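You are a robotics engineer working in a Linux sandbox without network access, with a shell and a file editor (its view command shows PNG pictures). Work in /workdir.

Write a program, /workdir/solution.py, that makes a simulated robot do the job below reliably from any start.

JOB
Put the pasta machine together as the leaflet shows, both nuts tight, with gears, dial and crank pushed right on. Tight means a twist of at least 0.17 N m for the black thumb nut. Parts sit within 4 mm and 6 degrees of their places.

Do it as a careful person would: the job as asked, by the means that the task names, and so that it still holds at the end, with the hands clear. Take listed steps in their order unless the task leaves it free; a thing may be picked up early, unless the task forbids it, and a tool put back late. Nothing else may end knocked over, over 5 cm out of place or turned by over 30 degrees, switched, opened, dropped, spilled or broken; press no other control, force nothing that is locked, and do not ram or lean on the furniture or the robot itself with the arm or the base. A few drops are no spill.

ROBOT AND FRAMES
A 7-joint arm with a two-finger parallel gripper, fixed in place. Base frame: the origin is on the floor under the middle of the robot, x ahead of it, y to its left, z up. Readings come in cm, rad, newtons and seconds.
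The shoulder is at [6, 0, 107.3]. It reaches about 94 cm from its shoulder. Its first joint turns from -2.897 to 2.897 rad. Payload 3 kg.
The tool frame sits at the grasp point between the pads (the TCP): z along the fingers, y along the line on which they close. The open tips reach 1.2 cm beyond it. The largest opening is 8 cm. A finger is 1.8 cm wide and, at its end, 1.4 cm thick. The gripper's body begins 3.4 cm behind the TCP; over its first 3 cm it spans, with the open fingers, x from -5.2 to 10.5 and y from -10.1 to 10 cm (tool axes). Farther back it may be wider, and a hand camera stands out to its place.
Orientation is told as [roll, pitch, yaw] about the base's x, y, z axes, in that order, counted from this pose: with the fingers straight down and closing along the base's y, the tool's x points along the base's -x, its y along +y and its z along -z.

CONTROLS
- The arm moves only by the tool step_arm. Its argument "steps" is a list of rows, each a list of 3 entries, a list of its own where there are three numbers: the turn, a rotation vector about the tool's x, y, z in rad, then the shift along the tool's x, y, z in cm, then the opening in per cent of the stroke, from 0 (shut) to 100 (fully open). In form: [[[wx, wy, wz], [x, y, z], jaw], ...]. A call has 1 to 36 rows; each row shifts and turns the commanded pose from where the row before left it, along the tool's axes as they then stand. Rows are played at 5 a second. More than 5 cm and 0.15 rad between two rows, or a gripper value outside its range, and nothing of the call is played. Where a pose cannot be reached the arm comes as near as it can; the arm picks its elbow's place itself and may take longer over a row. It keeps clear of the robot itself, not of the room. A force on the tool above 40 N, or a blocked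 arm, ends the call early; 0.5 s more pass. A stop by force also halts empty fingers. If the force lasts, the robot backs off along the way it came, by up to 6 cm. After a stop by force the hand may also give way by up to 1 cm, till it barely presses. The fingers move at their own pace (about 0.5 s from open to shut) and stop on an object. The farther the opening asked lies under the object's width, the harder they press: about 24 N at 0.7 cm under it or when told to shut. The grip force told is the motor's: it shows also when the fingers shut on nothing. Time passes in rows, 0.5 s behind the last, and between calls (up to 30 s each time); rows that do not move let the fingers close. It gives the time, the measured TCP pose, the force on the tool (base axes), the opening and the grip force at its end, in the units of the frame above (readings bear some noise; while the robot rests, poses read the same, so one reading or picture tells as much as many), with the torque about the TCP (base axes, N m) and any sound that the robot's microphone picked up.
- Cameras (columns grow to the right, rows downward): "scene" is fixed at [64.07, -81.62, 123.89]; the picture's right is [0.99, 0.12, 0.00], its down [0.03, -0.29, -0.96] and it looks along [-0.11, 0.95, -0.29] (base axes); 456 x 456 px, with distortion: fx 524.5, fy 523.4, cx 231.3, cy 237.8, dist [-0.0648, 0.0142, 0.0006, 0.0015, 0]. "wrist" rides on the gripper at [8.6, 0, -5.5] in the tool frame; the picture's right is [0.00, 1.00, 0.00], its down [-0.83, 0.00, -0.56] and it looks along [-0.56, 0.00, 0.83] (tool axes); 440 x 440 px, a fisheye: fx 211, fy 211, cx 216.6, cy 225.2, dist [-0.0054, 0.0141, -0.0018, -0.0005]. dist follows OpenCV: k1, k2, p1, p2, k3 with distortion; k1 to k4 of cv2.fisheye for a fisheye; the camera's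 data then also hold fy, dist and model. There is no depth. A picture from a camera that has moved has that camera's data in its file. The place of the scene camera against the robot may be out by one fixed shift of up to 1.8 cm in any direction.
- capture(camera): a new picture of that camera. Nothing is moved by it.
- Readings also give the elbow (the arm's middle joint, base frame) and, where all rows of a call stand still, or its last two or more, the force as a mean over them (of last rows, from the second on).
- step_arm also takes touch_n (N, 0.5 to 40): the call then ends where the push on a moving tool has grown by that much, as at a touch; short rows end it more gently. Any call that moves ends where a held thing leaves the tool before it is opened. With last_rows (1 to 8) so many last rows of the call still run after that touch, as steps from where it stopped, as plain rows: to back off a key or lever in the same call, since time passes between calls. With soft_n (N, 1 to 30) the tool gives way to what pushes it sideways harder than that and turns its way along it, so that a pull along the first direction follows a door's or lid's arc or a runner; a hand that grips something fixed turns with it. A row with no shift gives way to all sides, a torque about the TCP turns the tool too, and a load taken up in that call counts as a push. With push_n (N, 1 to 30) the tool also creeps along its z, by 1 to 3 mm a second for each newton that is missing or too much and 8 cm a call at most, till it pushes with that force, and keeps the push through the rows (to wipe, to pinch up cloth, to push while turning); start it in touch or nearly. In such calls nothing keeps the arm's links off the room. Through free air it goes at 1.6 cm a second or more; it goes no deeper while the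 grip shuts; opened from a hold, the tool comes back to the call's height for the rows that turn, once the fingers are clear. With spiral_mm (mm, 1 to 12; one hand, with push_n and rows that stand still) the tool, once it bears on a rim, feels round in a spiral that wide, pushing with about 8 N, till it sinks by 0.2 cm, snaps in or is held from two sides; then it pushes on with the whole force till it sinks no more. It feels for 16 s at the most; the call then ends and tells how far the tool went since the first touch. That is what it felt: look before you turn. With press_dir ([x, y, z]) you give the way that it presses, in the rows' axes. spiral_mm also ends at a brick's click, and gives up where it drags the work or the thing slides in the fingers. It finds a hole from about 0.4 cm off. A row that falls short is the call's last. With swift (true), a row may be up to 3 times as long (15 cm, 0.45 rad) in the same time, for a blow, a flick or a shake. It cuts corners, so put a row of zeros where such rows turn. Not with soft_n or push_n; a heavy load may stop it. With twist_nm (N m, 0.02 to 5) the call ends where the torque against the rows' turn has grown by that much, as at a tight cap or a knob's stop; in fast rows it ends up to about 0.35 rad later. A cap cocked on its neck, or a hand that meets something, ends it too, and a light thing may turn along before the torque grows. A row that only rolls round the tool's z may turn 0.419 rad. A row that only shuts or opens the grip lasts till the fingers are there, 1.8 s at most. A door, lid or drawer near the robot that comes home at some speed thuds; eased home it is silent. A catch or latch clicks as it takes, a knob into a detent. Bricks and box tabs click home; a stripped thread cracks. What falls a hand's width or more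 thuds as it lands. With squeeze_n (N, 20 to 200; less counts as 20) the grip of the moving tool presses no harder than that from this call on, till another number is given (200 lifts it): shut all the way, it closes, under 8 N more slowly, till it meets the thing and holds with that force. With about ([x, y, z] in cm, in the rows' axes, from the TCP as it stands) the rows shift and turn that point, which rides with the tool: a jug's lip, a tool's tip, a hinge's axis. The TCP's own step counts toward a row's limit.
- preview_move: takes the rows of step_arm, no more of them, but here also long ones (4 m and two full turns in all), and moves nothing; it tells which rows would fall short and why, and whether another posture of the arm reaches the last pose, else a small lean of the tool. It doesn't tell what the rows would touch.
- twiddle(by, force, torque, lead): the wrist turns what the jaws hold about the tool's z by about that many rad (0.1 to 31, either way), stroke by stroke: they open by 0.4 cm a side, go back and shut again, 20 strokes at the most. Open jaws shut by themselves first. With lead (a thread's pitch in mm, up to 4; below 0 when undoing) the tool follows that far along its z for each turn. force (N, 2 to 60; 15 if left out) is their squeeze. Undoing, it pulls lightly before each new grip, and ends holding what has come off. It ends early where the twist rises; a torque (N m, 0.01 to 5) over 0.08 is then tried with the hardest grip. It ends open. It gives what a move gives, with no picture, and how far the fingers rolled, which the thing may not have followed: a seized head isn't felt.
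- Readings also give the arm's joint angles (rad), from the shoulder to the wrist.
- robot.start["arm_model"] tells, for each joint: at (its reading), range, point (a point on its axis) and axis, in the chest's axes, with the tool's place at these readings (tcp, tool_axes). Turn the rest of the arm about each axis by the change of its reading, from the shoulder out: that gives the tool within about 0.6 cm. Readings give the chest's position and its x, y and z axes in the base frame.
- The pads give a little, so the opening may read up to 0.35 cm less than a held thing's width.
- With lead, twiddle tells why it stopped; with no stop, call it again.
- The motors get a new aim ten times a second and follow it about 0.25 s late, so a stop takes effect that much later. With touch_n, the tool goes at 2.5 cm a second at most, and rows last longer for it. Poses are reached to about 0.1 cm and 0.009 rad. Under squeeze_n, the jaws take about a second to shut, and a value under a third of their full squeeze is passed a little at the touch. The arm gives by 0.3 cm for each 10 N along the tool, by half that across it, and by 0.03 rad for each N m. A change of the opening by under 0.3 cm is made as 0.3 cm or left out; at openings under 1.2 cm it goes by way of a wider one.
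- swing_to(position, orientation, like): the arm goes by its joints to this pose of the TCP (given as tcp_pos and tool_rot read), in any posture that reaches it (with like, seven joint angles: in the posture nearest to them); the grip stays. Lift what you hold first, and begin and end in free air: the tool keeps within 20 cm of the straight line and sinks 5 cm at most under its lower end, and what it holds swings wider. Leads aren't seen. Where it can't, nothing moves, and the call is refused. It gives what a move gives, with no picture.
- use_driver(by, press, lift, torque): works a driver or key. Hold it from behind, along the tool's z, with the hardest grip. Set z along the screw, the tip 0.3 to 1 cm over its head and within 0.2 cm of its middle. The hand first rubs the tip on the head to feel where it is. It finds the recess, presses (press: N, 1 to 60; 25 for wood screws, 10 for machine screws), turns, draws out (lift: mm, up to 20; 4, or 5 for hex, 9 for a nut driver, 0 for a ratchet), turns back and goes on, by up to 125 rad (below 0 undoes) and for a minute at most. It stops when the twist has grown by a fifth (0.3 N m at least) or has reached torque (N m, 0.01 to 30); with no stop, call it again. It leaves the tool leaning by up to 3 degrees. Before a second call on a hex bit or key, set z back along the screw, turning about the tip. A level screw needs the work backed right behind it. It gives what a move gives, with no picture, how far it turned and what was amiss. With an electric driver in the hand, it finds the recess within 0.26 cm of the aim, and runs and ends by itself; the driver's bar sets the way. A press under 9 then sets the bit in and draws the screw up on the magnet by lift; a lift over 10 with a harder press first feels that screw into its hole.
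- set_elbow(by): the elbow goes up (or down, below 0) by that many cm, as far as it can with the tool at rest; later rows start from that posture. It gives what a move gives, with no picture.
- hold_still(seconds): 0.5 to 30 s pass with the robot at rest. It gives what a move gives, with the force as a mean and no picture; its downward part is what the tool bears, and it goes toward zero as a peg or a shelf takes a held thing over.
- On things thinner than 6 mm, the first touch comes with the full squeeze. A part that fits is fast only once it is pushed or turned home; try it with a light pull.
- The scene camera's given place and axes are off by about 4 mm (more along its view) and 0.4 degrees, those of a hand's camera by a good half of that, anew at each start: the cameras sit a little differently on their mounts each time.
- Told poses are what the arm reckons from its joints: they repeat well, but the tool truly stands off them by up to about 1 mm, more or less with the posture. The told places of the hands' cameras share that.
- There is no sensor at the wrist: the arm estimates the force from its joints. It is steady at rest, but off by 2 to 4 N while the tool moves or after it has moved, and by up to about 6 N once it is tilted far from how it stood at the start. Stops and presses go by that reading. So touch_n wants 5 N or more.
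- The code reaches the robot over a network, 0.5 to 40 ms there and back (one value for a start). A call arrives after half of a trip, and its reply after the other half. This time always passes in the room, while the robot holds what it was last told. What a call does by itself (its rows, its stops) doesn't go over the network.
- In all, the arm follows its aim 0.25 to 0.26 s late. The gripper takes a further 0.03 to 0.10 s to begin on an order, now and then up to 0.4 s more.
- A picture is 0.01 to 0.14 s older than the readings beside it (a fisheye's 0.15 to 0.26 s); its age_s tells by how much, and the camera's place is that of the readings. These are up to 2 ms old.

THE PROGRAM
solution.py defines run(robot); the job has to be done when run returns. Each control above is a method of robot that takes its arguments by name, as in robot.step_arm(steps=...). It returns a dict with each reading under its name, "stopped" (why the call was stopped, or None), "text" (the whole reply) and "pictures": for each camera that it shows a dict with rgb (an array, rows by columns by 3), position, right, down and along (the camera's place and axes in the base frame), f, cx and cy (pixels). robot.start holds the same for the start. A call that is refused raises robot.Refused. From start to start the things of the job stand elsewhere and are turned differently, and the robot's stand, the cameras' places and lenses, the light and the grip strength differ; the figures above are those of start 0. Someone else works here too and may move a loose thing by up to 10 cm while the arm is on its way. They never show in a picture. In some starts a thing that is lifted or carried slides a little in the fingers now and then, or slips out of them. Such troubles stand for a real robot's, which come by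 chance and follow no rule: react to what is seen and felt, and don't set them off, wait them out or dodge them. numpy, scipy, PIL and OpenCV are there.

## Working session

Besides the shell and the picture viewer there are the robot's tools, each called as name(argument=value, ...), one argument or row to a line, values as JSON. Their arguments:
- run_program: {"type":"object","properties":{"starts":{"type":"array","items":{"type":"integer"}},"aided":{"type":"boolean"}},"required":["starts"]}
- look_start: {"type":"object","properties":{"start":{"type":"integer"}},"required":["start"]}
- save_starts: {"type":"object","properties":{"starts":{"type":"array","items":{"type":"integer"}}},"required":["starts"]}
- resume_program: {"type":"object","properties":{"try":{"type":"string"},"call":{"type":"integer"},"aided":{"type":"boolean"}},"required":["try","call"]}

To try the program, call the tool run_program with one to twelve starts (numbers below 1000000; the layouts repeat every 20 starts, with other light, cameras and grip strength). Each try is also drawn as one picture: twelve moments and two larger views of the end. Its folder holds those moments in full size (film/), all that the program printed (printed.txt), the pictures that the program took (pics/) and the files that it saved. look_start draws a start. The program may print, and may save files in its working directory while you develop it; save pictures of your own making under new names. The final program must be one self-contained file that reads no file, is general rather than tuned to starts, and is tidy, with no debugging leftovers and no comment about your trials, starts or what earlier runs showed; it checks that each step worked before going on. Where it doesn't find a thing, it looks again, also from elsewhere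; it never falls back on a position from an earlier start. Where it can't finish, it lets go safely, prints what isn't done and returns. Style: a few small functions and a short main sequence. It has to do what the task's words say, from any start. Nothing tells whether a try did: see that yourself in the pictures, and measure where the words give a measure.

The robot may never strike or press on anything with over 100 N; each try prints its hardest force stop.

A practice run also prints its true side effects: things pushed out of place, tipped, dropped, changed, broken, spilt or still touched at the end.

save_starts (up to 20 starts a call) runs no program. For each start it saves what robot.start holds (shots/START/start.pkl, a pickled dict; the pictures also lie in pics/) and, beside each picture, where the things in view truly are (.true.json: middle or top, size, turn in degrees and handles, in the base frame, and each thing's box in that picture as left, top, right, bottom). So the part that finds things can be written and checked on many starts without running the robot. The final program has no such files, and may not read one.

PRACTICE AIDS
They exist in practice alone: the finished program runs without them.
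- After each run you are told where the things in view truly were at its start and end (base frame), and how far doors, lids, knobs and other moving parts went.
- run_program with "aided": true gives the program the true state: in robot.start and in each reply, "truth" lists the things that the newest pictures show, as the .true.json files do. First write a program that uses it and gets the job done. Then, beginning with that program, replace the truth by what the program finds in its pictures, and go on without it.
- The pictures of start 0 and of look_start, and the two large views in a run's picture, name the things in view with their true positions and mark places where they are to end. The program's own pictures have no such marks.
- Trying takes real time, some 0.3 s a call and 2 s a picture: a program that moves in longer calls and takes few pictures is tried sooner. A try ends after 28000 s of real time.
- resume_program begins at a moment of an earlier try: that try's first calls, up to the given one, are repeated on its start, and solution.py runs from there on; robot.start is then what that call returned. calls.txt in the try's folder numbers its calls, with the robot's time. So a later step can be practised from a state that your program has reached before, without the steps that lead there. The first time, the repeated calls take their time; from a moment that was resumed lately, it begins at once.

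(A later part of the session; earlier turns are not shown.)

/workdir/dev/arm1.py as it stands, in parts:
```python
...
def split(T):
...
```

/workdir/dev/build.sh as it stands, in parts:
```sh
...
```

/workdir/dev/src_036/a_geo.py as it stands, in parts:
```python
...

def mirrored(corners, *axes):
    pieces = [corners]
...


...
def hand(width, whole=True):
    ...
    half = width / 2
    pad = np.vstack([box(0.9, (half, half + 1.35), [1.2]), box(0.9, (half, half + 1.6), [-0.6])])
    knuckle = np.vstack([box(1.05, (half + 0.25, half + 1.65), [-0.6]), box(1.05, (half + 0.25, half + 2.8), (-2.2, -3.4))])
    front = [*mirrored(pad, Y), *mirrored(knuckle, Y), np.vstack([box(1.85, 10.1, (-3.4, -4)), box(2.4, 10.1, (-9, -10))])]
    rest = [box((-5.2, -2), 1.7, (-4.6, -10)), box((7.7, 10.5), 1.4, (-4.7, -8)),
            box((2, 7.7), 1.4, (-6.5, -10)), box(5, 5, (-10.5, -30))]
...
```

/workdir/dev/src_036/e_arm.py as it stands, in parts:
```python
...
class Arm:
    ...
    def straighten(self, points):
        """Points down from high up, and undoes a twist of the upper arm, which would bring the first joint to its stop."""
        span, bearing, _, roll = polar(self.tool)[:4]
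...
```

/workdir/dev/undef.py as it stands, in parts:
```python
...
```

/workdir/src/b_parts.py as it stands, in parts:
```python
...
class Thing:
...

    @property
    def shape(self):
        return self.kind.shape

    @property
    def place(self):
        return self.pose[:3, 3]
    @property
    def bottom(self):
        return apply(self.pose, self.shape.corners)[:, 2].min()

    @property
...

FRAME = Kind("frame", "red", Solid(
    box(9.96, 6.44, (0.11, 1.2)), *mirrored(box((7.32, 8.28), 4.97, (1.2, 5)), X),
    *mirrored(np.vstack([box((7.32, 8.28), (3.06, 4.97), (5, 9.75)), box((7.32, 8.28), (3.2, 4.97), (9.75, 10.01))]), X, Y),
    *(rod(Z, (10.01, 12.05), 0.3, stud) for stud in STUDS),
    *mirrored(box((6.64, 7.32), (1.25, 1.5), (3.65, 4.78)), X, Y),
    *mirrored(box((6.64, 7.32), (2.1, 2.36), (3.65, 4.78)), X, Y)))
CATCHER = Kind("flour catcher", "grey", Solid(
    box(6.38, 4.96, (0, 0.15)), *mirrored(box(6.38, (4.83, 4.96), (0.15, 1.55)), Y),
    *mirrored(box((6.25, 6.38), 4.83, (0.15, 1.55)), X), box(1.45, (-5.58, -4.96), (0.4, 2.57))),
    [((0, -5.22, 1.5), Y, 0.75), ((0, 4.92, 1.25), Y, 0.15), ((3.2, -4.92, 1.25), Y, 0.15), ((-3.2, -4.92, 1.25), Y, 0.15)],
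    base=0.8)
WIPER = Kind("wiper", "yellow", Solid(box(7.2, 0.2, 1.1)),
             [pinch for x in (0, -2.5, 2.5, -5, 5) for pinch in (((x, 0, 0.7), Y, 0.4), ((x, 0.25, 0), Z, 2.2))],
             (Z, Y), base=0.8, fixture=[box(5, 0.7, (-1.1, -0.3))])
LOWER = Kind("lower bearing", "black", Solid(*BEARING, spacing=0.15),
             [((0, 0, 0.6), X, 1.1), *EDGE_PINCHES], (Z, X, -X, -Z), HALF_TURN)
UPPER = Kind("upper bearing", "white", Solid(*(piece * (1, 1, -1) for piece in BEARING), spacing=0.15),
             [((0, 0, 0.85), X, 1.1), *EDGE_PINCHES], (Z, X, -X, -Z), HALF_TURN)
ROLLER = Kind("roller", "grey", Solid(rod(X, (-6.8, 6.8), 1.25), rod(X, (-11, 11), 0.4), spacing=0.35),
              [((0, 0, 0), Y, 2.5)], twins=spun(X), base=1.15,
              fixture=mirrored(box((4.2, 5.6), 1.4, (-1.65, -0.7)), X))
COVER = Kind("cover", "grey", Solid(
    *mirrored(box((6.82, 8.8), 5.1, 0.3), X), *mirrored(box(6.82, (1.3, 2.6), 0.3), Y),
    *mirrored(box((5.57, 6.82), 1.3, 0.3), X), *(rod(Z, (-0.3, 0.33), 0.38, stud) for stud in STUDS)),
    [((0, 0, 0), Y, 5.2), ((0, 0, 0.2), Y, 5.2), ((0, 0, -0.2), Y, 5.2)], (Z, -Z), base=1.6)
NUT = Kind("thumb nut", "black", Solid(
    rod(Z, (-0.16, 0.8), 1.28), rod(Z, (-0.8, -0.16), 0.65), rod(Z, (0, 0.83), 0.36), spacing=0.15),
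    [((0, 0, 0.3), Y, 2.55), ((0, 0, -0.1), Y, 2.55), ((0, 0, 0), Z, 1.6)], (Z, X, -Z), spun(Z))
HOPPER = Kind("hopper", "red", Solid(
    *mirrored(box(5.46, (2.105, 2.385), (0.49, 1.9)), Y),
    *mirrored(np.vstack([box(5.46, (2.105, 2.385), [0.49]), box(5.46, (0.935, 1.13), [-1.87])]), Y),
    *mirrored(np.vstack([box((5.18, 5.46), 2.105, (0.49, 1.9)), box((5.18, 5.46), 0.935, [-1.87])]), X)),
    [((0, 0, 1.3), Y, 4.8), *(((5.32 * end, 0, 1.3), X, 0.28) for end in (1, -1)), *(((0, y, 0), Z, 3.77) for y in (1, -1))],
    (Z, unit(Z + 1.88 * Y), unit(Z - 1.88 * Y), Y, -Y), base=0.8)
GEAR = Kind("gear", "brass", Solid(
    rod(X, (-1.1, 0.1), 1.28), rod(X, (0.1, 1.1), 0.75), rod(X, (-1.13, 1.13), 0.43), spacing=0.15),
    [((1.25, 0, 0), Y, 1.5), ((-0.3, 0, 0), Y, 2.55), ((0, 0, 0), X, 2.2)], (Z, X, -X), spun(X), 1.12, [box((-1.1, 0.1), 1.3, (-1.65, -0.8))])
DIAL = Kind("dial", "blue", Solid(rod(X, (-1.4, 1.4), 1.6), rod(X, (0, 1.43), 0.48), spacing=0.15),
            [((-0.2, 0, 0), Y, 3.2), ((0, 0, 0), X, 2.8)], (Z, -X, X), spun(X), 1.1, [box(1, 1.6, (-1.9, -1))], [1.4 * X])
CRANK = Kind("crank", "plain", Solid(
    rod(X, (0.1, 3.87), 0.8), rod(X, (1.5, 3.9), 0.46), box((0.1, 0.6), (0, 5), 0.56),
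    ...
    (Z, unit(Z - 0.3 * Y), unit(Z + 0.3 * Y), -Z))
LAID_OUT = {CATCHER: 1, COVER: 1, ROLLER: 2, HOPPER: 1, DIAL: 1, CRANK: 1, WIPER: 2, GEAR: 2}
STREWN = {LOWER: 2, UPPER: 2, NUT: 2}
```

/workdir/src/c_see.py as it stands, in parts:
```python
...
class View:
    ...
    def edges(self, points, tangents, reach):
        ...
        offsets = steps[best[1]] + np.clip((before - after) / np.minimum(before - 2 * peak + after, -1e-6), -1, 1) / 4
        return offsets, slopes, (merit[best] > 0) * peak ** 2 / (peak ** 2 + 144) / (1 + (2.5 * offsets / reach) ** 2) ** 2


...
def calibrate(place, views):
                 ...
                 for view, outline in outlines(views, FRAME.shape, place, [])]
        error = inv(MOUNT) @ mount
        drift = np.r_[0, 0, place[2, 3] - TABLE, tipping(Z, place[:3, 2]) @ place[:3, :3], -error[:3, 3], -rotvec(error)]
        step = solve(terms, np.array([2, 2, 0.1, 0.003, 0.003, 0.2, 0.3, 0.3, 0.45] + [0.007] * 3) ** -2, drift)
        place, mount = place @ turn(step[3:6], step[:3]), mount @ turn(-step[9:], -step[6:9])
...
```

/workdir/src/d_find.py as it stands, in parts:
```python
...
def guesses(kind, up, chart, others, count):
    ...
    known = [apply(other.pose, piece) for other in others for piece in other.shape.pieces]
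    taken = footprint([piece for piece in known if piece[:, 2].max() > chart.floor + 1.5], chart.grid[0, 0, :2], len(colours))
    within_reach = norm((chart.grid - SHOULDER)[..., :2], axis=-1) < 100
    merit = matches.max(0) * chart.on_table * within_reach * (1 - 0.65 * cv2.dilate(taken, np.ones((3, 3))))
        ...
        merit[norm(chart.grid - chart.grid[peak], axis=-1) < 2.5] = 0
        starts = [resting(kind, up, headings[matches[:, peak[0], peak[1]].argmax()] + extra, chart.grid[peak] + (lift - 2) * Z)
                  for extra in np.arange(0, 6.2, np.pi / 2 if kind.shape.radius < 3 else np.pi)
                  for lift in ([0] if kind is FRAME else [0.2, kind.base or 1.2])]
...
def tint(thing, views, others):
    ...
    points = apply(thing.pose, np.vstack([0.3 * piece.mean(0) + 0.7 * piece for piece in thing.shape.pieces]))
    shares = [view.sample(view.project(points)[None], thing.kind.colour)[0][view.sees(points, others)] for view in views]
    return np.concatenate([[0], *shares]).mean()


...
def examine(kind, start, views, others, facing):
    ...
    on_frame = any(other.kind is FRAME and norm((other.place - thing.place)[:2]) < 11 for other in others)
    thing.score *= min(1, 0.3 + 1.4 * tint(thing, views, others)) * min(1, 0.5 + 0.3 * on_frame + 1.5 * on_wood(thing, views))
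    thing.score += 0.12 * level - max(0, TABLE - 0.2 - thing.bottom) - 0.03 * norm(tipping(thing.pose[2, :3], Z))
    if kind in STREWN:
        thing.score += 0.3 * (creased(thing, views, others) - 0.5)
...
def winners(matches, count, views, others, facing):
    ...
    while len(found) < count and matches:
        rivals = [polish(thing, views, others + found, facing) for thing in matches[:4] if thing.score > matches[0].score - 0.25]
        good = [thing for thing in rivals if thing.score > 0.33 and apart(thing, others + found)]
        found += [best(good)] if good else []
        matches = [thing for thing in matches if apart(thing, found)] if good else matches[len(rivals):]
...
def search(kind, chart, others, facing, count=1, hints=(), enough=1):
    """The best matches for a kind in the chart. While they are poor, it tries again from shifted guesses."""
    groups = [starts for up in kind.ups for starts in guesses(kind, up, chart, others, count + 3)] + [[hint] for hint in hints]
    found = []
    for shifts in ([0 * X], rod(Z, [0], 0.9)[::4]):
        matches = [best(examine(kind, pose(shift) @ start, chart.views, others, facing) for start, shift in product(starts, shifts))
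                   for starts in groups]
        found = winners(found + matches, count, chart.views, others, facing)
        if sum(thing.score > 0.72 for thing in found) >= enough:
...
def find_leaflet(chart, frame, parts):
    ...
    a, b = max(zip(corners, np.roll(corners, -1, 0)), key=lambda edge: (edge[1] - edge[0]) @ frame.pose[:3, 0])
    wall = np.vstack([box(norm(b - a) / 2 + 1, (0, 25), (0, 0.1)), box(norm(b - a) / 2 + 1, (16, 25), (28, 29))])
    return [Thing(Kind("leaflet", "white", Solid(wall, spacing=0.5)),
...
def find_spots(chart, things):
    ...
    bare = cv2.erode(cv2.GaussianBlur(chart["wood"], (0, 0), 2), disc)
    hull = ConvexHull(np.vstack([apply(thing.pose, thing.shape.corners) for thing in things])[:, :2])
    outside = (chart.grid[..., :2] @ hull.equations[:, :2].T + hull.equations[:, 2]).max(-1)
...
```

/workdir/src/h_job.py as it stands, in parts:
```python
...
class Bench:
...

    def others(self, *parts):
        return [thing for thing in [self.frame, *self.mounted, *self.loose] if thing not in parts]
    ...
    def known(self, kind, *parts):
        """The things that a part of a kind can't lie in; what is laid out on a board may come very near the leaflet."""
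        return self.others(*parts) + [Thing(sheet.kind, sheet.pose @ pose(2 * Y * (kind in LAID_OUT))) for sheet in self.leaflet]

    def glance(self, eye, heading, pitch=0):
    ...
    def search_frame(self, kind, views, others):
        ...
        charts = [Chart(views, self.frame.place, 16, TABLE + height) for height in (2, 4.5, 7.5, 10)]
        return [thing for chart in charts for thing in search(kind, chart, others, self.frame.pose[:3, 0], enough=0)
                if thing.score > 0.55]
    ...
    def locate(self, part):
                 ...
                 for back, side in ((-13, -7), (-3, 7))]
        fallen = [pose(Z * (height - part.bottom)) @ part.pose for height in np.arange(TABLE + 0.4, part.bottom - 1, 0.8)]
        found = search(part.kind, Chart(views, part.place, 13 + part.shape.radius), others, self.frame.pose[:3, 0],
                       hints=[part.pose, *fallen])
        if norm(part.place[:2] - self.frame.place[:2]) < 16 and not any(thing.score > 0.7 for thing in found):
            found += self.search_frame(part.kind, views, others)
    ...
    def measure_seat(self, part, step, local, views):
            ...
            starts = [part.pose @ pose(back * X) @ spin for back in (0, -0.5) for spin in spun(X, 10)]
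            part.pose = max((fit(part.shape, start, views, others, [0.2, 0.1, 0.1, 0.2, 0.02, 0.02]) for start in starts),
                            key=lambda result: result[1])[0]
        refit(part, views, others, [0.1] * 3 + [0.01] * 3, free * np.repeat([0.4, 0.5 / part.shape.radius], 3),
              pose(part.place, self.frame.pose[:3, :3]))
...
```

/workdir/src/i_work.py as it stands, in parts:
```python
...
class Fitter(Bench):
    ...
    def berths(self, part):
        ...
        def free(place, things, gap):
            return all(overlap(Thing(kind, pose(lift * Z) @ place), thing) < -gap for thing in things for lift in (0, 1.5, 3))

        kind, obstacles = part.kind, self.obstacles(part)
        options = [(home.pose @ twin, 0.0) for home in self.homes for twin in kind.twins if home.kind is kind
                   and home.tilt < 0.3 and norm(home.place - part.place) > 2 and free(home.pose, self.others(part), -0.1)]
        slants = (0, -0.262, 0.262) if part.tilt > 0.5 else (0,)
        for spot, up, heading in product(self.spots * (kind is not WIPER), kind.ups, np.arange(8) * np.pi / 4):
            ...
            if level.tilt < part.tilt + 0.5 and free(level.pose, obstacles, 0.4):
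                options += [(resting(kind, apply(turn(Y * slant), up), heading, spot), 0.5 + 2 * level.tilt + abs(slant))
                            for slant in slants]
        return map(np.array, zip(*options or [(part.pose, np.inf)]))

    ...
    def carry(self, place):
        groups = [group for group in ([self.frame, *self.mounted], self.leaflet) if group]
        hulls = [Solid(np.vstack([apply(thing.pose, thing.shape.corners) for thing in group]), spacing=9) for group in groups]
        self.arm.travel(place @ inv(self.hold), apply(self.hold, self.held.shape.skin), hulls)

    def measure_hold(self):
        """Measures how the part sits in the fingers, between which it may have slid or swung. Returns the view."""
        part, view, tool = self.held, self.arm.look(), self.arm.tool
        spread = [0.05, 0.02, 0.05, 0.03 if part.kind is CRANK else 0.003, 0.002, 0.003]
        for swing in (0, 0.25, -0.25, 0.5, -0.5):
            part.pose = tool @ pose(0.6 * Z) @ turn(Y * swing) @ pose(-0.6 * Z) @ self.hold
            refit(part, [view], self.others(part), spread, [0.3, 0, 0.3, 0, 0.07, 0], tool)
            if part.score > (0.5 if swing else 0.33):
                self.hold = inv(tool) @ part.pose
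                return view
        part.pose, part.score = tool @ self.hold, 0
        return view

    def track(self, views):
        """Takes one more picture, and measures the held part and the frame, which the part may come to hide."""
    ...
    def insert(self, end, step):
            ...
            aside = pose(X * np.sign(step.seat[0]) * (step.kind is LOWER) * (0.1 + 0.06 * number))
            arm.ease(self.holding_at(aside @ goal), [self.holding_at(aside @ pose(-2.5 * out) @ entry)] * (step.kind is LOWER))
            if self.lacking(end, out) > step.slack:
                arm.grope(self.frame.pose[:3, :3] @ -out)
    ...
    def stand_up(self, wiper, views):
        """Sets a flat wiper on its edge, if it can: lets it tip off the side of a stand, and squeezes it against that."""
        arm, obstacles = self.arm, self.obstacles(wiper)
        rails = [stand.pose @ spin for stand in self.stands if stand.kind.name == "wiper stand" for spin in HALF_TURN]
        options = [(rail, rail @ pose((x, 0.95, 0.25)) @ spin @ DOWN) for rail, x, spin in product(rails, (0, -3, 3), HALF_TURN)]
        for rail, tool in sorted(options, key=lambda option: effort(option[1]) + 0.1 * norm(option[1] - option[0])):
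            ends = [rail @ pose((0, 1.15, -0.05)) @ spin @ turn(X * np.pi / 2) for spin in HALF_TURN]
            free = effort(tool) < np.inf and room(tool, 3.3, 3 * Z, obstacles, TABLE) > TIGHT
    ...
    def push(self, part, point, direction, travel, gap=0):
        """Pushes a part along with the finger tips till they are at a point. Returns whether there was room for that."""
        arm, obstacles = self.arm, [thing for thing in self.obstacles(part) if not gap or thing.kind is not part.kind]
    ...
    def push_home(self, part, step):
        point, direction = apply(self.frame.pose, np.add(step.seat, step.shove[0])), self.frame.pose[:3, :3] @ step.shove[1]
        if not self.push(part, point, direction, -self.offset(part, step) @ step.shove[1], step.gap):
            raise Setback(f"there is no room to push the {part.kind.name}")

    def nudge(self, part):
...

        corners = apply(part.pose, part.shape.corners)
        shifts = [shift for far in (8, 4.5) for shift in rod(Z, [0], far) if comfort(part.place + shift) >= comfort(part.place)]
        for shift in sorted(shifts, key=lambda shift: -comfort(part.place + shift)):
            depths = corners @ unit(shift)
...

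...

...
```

```bash
cd /workdir; cp -r src dev/src_036b; cat > dev/e1.py <<'E'
exec(open('/workdir/dev/ed.py').read())
# ---- a_geo
between('a_geo.py','    pad = np.vstack([box(0.9','    rest = [box','''    pad = loft(box(0.9, (half, half + 1.35), [1.2]), box(0.9, (half, half + 1.6), [-0.6]))
    knuckle = loft(box(1.05, (half + 0.25, half + 1.65), [-0.6]), box(1.05, (half + 0.25, half + 2.8), (-2.2, -3.4)))
    front = [*mirrored(pad, Y), *mirrored(knuckle, Y), loft(box(1.85, 10.1, (-3.4, -4)), box(2.4, 10.1, (-9, -10)))]
''')
sub('a_geo.py','def mirrored(','''def loft(*sections):
    """Corners of the convex piece that spans the sections."""
    return np.vstack(sections)


def mirrored(''')
# ---- b_parts
between('b_parts.py','FRAME = Kind(','LAID_OUT =','''FRAME = Kind(
    "frame", "red",
    Solid(box(9.96, 6.44, (0.11, 1.2)), *mirrored(box((7.32, 8.28), 4.97, (1.2, 5)), X),
          *mirrored(loft(box((7.32, 8.28), (3.06, 4.97), (5, 9.75)), box((7.32, 8.28), (3.2, 4.97), [10.01])), X, Y),
          *(rod(Z, (10.01, 12.05), 0.3, stud) for stud in STUDS),
          *mirrored(box((6.64, 7.32), (1.25, 1.5), (3.65, 4.78)), X, Y),
          *mirrored(box((6.64, 7.32), (2.1, 2.36), (3.65, 4.78)), X, Y)))
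CATCHER = Kind(
    "flour catcher", "grey",
    Solid(box(6.38, 4.96, (0, 0.15)), *mirrored(box(6.38, (4.83, 4.96), (0.15, 1.55)), Y),
          *mirrored(box((6.25, 6.38), 4.83, (0.15, 1.55)), X), box(1.45, (-5.58, -4.96), (0.4, 2.57))),
    pinches=[((0, -5.22, 1.5), Y, 0.75), ((0, 4.92, 1.25), Y, 0.15),
             *(((x, -4.92, 1.25), Y, 0.15) for x in (3.2, -3.2))],
    base=0.8)
WIPER = Kind(
    "wiper", "yellow", Solid(box(7.2, 0.2, 1.1)),
    pinches=[pinch for x in (0, -2.5, 2.5, -5, 5) for pinch in (((x, 0, 0.7), Y, 0.4), ((x, 0.25, 0), Z, 2.2))],
    ups=(Z, Y), base=0.8, fixture=[box(5, 0.7, (-1.1, -0.3))])
LOWER = Kind(
    "lower bearing", "black", Solid(*BEARING, spacing=0.15),
    pinches=[((0, 0, 0.6), X, 1.1), *EDGE_PINCHES], ups=(Z, X, -X, -Z), twins=HALF_TURN)
UPPER = Kind(
    "upper bearing", "white", Solid(*(piece * (1, 1, -1) for piece in BEARING), spacing=0.15),
    pinches=[((0, 0, 0.85), X, 1.1), *EDGE_PINCHES], ups=(Z, X, -X, -Z), twins=HALF_TURN)
ROLLER = Kind(
    "roller", "grey", Solid(rod(X, (-6.8, 6.8), 1.25), rod(X, (-11, 11), 0.4), spacing=0.35),
    pinches=[((0, 0, 0), Y, 2.5)], twins=spun(X), base=1.15, fixture=mirrored(box((4.2, 5.6), 1.4, (-1.65, -0.7)), X))
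COVER = Kind(
    "cover", "grey",
    Solid(*mirrored(box((6.82, 8.8), 5.1, 0.3), X), *mirrored(box(6.82, (1.3, 2.6), 0.3), Y),
          *mirrored(box((5.57, 6.82), 1.3, 0.3), X), *(rod(Z, (-0.3, 0.33), 0.38, stud) for stud in STUDS)),
    pinches=[((0, 0, z), Y, 5.2) for z in (0, 0.2, -0.2)], ups=(Z, -Z), base=1.6)
NUT = Kind(
    "thumb nut", "black",
    Solid(rod(Z, (-0.16, 0.8), 1.28), rod(Z, (-0.8, -0.16), 0.65), rod(Z, (0, 0.83), 0.36), spacing=0.15),
    pinches=[((0, 0, 0.3), Y, 2.55), ((0, 0, -0.1), Y, 2.55), ((0, 0, 0), Z, 1.6)], ups=(Z, X, -Z), twins=spun(Z))
HOPPER = Kind(
    "hopper", "red",
    Solid(*mirrored(box(5.46, (2.105, 2.385), (0.49, 1.9)), Y),
          *mirrored(loft(box(5.46, (2.105, 2.385), [0.49]), box(5.46, (0.935, 1.13), [-1.87])), Y),
          *mirrored(loft(box((5.18, 5.46), 2.105, (0.49, 1.9)), box((5.18, 5.46), 0.935, [-1.87])), X)),
    pinches=[((0, 0, 1.3), Y, 4.8), *(((x, 0, 1.3), X, 0.28) for x in (5.32, -5.32)),
             *(((0, y, 0), Z, 3.77) for y in (1, -1))],
    ups=(Z, unit(Z + 1.88 * Y), unit(Z - 1.88 * Y), Y, -Y), base=0.8)
GEAR = Kind(
    "gear", "brass",
    Solid(rod(X, (-1.1, 0.1), 1.28), rod(X, (0.1, 1.1), 0.75), rod(X, (-1.13, 1.13), 0.43), spacing=0.15),
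    pinches=[((1.25, 0, 0), Y, 1.5), ((-0.3, 0, 0), Y, 2.55), ((0, 0, 0), X, 2.2)],
    ups=(Z, X, -X), twins=spun(X), base=1.12, fixture=[box((-1.1, 0.1), 1.3, (-1.65, -0.8))])
DIAL = Kind(
    "dial", "blue", Solid(rod(X, (-1.4, 1.4), 1.6), rod(X, (0, 1.43), 0.48), spacing=0.15),
    pinches=[((-0.2, 0, 0), Y, 3.2), ((0, 0, 0), X, 2.8)],
    ups=(Z, -X, X), twins=spun(X), base=1.1, fixture=[box(1, 1.6, (-1.9, -1))], holes=[1.4 * X])
CRANK = Kind(
    "crank", "plain",
    Solid(rod(X, (0.1, 3.87), 0.8), rod(X, (1.5, 3.9), 0.46), box((0.1, 0.6), (0, 5), 0.56),
          rod(X, (-3.85, 0.1), 0.77, (0, 4.8, 0)), spacing=0.15),
    pinches=[(point, spin[:3, 1], 1.57) for point in ((-1.3, 4.8, 0), (1.7, 0, 0)) for spin in spun(X)[:12]],
    ups=(Z, unit(Z - 0.3 * Y), unit(Z + 0.3 * Y), -Z))
''')
# ---- c_see
sub('c_see.py','''        return offsets, slopes, (merit[best] > 0) * peak ** 2 / (peak ** 2 + 144) / (1 + (2.5 * offsets / reach) ** 2) ** 2
''','''        strength = (merit[best] > 0) * peak ** 2 / (peak ** 2 + 144)
        return offsets, slopes, strength / (1 + (2.5 * offsets / reach) ** 2) ** 2
''')
sub('c_see.py','''        error = inv(MOUNT) @ mount
        drift = np.r_[0, 0, place[2, 3] - TABLE, tipping(Z, place[:3, 2]) @ place[:3, :3], -error[:3, 3], -rotvec(error)]
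''','''        error, slant = inv(MOUNT) @ mount, tipping(Z, place[:3, 2]) @ place[:3, :3]
        drift = np.r_[0, 0, place[2, 3] - TABLE, slant, -error[:3, 3], -rotvec(error)]
''')
# ---- d_find
sub('d_find.py','''    taken = footprint([piece for piece in known if piece[:, 2].max() > chart.floor + 1.5], chart.grid[0, 0, :2], len(colours))
''','''    tall = [piece for piece in known if piece[:, 2].max() > chart.floor + 1.5]
    taken = footprint(tall, chart.grid[0, 0, :2], len(colours))
''')
sub('d_find.py','''        starts = [resting(kind, up, headings[matches[:, peak[0], peak[1]].argmax()] + extra, chart.grid[peak] + (lift - 2) * Z)
''','''        heading = headings[matches[:, peak[0], peak[1]].argmax()]
        starts = [resting(kind, up, heading + extra, chart.grid[peak] + (lift - 2) * Z)
''')
sub('d_find.py','''    shares = [view.sample(view.project(points)[None], thing.kind.colour)[0][view.sees(points, others)] for view in views]
''','''    shares = [view.sample(view.project(points)[None], thing.kind.colour)[0][view.sees(points, others)]
              for view in views]
''')
sub('d_find.py','''    thing.score *= min(1, 0.3 + 1.4 * tint(thing, views, others)) * min(1, 0.5 + 0.3 * on_frame + 1.5 * on_wood(thing, views))
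''','''    thing.score *= min(1, 0.3 + 1.4 * tint(thing, views, others))
    thing.score *= min(1, 0.5 + 0.3 * on_frame + 1.5 * on_wood(thing, views))
''')
sub('d_find.py','''        rivals = [polish(thing, views, others + found, facing) for thing in matches[:4] if thing.score > matches[0].score - 0.25]
''','''        rivals = [polish(thing, views, others + found, facing)
                  for thing in matches[:4] if thing.score > matches[0].score - 0.25]
''')
sub('d_find.py','''    groups = [starts for up in kind.ups for starts in guesses(kind, up, chart, others, count + 3)] + [[hint] for hint in hints]
''','''    groups = [starts for up in kind.ups for starts in guesses(kind, up, chart, others, count + 3)]
    groups += [[hint] for hint in hints]
''')
sub('d_find.py','''        matches = [best(examine(kind, pose(shift) @ start, chart.views, others, facing) for start, shift in product(starts, shifts))
                   for starts in groups]
''','''        matches = [best(examine(kind, pose(shift) @ start, chart.views, others, facing)
                        for start, shift in product(starts, shifts)) for starts in groups]
''')
sub('d_find.py','''wall = np.vstack([box(norm(b - a) / 2 + 1, (0, 25), (0, 0.1)), box(norm(b - a) / 2 + 1, (16, 25), (28, 29))])''',
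 '''wall = loft(box(norm(b - a) / 2 + 1, (0, 25), (0, 0.1)), box(norm(b - a) / 2 + 1, (16, 25), (28, 29)))''')
# ---- e_arm
sub('e_arm.py','"""Points down from high up, and undoes a twist of the upper arm, which would bring the first joint to its stop."""',
 '"""Points down from high up and untwists the upper arm, whose twist would bring the first joint to its stop."""')
# ---- h_job
sub('h_job.py','''        return self.others(*parts) + [Thing(sheet.kind, sheet.pose @ pose(2 * Y * (kind in LAID_OUT))) for sheet in self.leaflet]
''','''        margin = pose(2 * Y * (kind in LAID_OUT))
        return self.others(*parts) + [Thing(sheet.kind, sheet.pose @ margin) for sheet in self.leaflet]
''')
sub('h_job.py','''    def others(self, *parts):''','''    @property
    def facing(self):
        """The direction of the frame's rollers."""
        return self.frame.pose[:3, 0]

    def others(self, *parts):''')
sub('h_job.py','''    @property
    def facing(self):
        """The direction of the frame's rollers."""
        return self.frame.pose[:3, 0]
''','@@F@@')
sub('h_job.py','self.frame.pose[:3, 0]','self.facing',99)
sub('h_job.py','@@F@@','''    @property
    def facing(self):
        """The direction of the frame's rollers."""
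        return self.frame.pose[:3, 0]
''')
sub('h_job.py','''        fallen = [pose(Z * (height - part.bottom)) @ part.pose for height in np.arange(TABLE + 0.4, part.bottom - 1, 0.8)]
        found = search(part.kind, Chart(views, part.place, 13 + part.shape.radius), others, self.facing,
                       hints=[part.pose, *fallen])
''','''        fallen = [pose(-fall * Z) @ part.pose for fall in np.arange(part.bottom - TABLE - 0.4, 1, -0.8)]
        chart = Chart(views, part.place, 13 + part.shape.radius)
        found = search(part.kind, chart, others, self.facing, hints=[part.pose, *fallen])
''')
sub('h_job.py','''            part.pose = max((fit(part.shape, start, views, others, [0.2, 0.1, 0.1, 0.2, 0.02, 0.02]) for start in starts),
                            key=lambda result: result[1])[0]
''','''            part.pose = best(Thing(CRANK, *fit(part.shape, start, views, others, [0.2, 0.1, 0.1, 0.2, 0.02, 0.02]))
                             for start in starts).pose
''')
# ---- i_work
sub('i_work.py','''            return all(overlap(Thing(kind, pose(lift * Z) @ place), thing) < -gap for thing in things for lift in (0, 1.5, 3))
''','''            return all(overlap(Thing(kind, pose(lift * Z) @ place), thing) < -gap
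                       for thing, lift in product(things, (0, 1.5, 3)))
''')
sub('i_work.py','''        options = [(home.pose @ twin, 0.0) for home in self.homes for twin in kind.twins if home.kind is kind
                   and home.tilt < 0.3 and norm(home.place - part.place) > 2 and free(home.pose, self.others(part), -0.1)]
''','''        homes = [home for home in self.homes if home.kind is kind and home.tilt < 0.3
                 and norm(home.place - part.place) > 2 and free(home.pose, self.others(part), -0.1)]
        options = [(home.pose @ twin, 0.0) for home, twin in product(homes, kind.twins)]
''')
sub('i_work.py','''                options += [(resting(kind, apply(turn(Y * slant), up), heading, spot), 0.5 + 2 * level.tilt + abs(slant))
                            for slant in slants]
''','''                options += [(resting(kind, apply(turn(Y * slant), up), heading, spot),
                             0.5 + 2 * level.tilt + abs(slant)) for slant in slants]
''')
sub('i_work.py','''        hulls = [Solid(np.vstack([apply(thing.pose, thing.shape.corners) for thing in group]), spacing=9) for group in groups]
''','''        hulls = [Solid(loft(*(thing.corners for thing in group)), spacing=9) for group in groups]
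''')
sub('b_parts.py','''    def bottom(self):
        return apply(self.pose, self.shape.corners)[:, 2].min()
''','''    def corners(self):
        return apply(self.pose, self.shape.corners)

    @property
    def bottom(self):
        return self.corners[:, 2].min()
''')
sub('d_find.py','np.vstack([apply(thing.pose, thing.shape.corners) for thing in things])','np.vstack([thing.corners for thing in things])')
between('i_work.py','    def measure_hold(self):','    def track(','''    def measure_hold(self):
        """Measures how the part sits in the fingers, between which it may have slid. Returns the view."""
        part, view, tool = self.held, self.arm.look(), self.arm.tool
        spread = [0.05, 0.02, 0.05, 0.03 if part.kind is CRANK else 0.003, 0.002, 0.003]
        part.pose = tool @ self.hold
        refit(part, [view], self.others(part), spread, [0.3, 0, 0.3, 0, 0.07, 0], tool)
        if part.score > 0.33:
            self.hold = inv(tool) @ part.pose
        return view

''')
sub('i_work.py','''            arm.ease(self.holding_at(aside @ goal), [self.holding_at(aside @ pose(-2.5 * out) @ entry)] * (step.kind is LOWER))
''','''            via = [self.holding_at(aside @ pose(-2.5 * out) @ entry)] if step.kind is LOWER else []
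            arm.ease(self.holding_at(aside @ goal), via)
''')
sub('i_work.py','''        """Sets a flat wiper on its edge, if it can: lets it tip off the side of a stand, and squeezes it against that."""''',
 '''        """Sets a flat wiper on its edge, if it can: lets it tip off a stand's side and squeezes it against that."""''')
sub('i_work.py','''        options = [(rail, rail @ pose((x, 0.95, 0.25)) @ spin @ DOWN) for rail, x, spin in product(rails, (0, -3, 3), HALF_TURN)]
        for rail, tool in sorted(options, key=lambda option: effort(option[1]) + 0.1 * norm(option[1] - option[0])):
''','''        options = [(rail, rail @ pose((x, 0.95, 0.25)) @ spin @ DOWN, 0.05 * abs(x))
                   for rail, x, spin in product(rails, (0, -3, 3), HALF_TURN)]
        for rail, tool, _ in sorted(options, key=lambda option: effort(option[1]) + option[2]):
''')
sub('i_work.py','''        """Pushes a part along with the finger tips till they are at a point. Returns whether there was room for that."""''',
 '''        """Pushes a part along with the finger tips till they are at a point. Returns whether there was room."""''')
sub('i_work.py','''        point, direction = apply(self.frame.pose, np.add(step.seat, step.shove[0])), self.frame.pose[:3, :3] @ step.shove[1]
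        if not self.push(part, point, direction, -self.offset(part, step) @ step.shove[1], step.gap):
''','''        back, way = step.shove
        point, direction = apply(self.frame.pose, np.add(step.seat, back)), self.frame.pose[:3, :3] @ way
        if not self.push(part, point, direction, -self.offset(part, step) @ way, step.gap):
''')
sub('i_work.py','''        corners = apply(part.pose, part.shape.corners)
        shifts = [shift for far in (8, 4.5) for shift in rod(Z, [0], far) if comfort(part.place + shift) >= comfort(part.place)]
        for shift in sorted(shifts, key=lambda shift: -comfort(part.place + shift)):
            depths = corners @ unit(shift)
            back = corners[depths''','''        shifts = [shift for far in (8, 4.5) for shift in rod(Z, [0], far)
                  if comfort(part.place + shift) >= comfort(part.place)]
        for shift in sorted(shifts, key=lambda shift: -comfort(part.place + shift)):
            depths = part.corners @ unit(shift)
            back = part.corners[depths''')
sub('i_work.py','''        distances = {part: norm(self.offset(part, step)) for part in parts}
        return min(parts, key=lambda part: (distances[part] > 8, self.doubt(part), not self.plan_seat(part, step), distances[part]))
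''','''        away = {part: norm(self.offset(part, step)) for part in parts}
        return min(parts, key=lambda part: (away[part] > 8, self.doubt(part), not self.plan_seat(part, step),
                                            away[part]))
''')
sub('i_work.py','''        """Takes up the part for a step, first setting it down elsewhere as often as needed. Returns where it is to go."""''',
 '''        """Takes up the part for a step, first setting it down elsewhere if needed. Returns where it is to go."""''')
sub('i_work.py','''        place = roomiest(grip, ends, effort(ends @ grip.tool) + fees, 3 * Z, self.obstacles(part), TABLE)
        self.put_down(place[1] if place[0] < np.inf else pose(self.spots[0] - np.r_[part.place[:2], part.bottom]) @ part.pose)
''','''        choice = roomiest(grip, ends, effort(ends @ grip.tool) + fees, 3 * Z, self.obstacles(part), TABLE)
        unturned = pose(self.spots[0] - np.r_[part.place[:2], part.bottom]) @ part.pose
        self.put_down(choice[1] if choice[0] < np.inf else unturned)
''')
E
python3 dev/e1.py; awk 'length>120 {print FILENAME":"FNR": "$0}' src/*.py; dev/build.sh src/z_main.py
python3 - <<'E'
import glob,numpy as np
def load(d):
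    g={}
    for f in sorted(glob.glob(d+'/[a-y]_*.py')): exec(compile(open(f).read(),f,'exec'),g)
    return g
import sys,types
A,B=load('/workdir/src'),load('/workdir/dev/src_036b')
for n in 'FRAME CATCHER WIPER LOWER UPPER ROLLER COVER NUT HOPPER GEAR DIAL CRANK'.split():
    a,b=A[n],B[n]
    print(n,a.shape.edges.shape,b.shape.edges.shape,len(a.shape.corners),len(b.shape.corners),str(a.pinches)==str(b.pinches),str(a.ups)==str(b.ups),str(a.twins)==str(b.twins),a.base==b.base,str(a.fixture)==str(b.fixture),str(a.holes)==str(b.holes))
E
```

```text
FRAME (4, 1808, 3) (4, 1808, 3) 232 248 True True True True True True
CATCHER (4, 629, 3) (4, 629, 3) 48 48 True True True True True True
WIPER (4, 276, 3) (4, 276, 3) 8 8 True True True True True True
LOWER (4, 526, 3) (4, 526, 3) 64 64 True True True True True True
UPPER (4, 526, 3) (4, 526, 3) 64 64 True True True True True True
ROLLER (4, 1608, 3) (4, 1608, 3) 96 96 True True True True True True
COVER (4, 812, 3) (4, 812, 3) 144 144 True True True True True True
NUT (4, 384, 3) (4, 384, 3) 144 144 True True True True True True
HOPPER (4, 604, 3) (4, 604, 3) 56 56 True True True True True True
GEAR (4, 528, 3) (4, 528, 3) 144 144 True True True True True True
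DIAL (4, 624, 3) (4, 624, 3) 96 96 True True True True True True
CRANK (4, 1436, 3) (4, 1436, 3) 152 152 True True True True True True
```

```bash
cd /workdir; cp solution.py dev/final_037.py; dev/build.sh dev/draw.py dev/hooks.py dev/x2.py; cp -r src dev/src_037
```

```text
undefined RESUME run
undefined RESUME run
```

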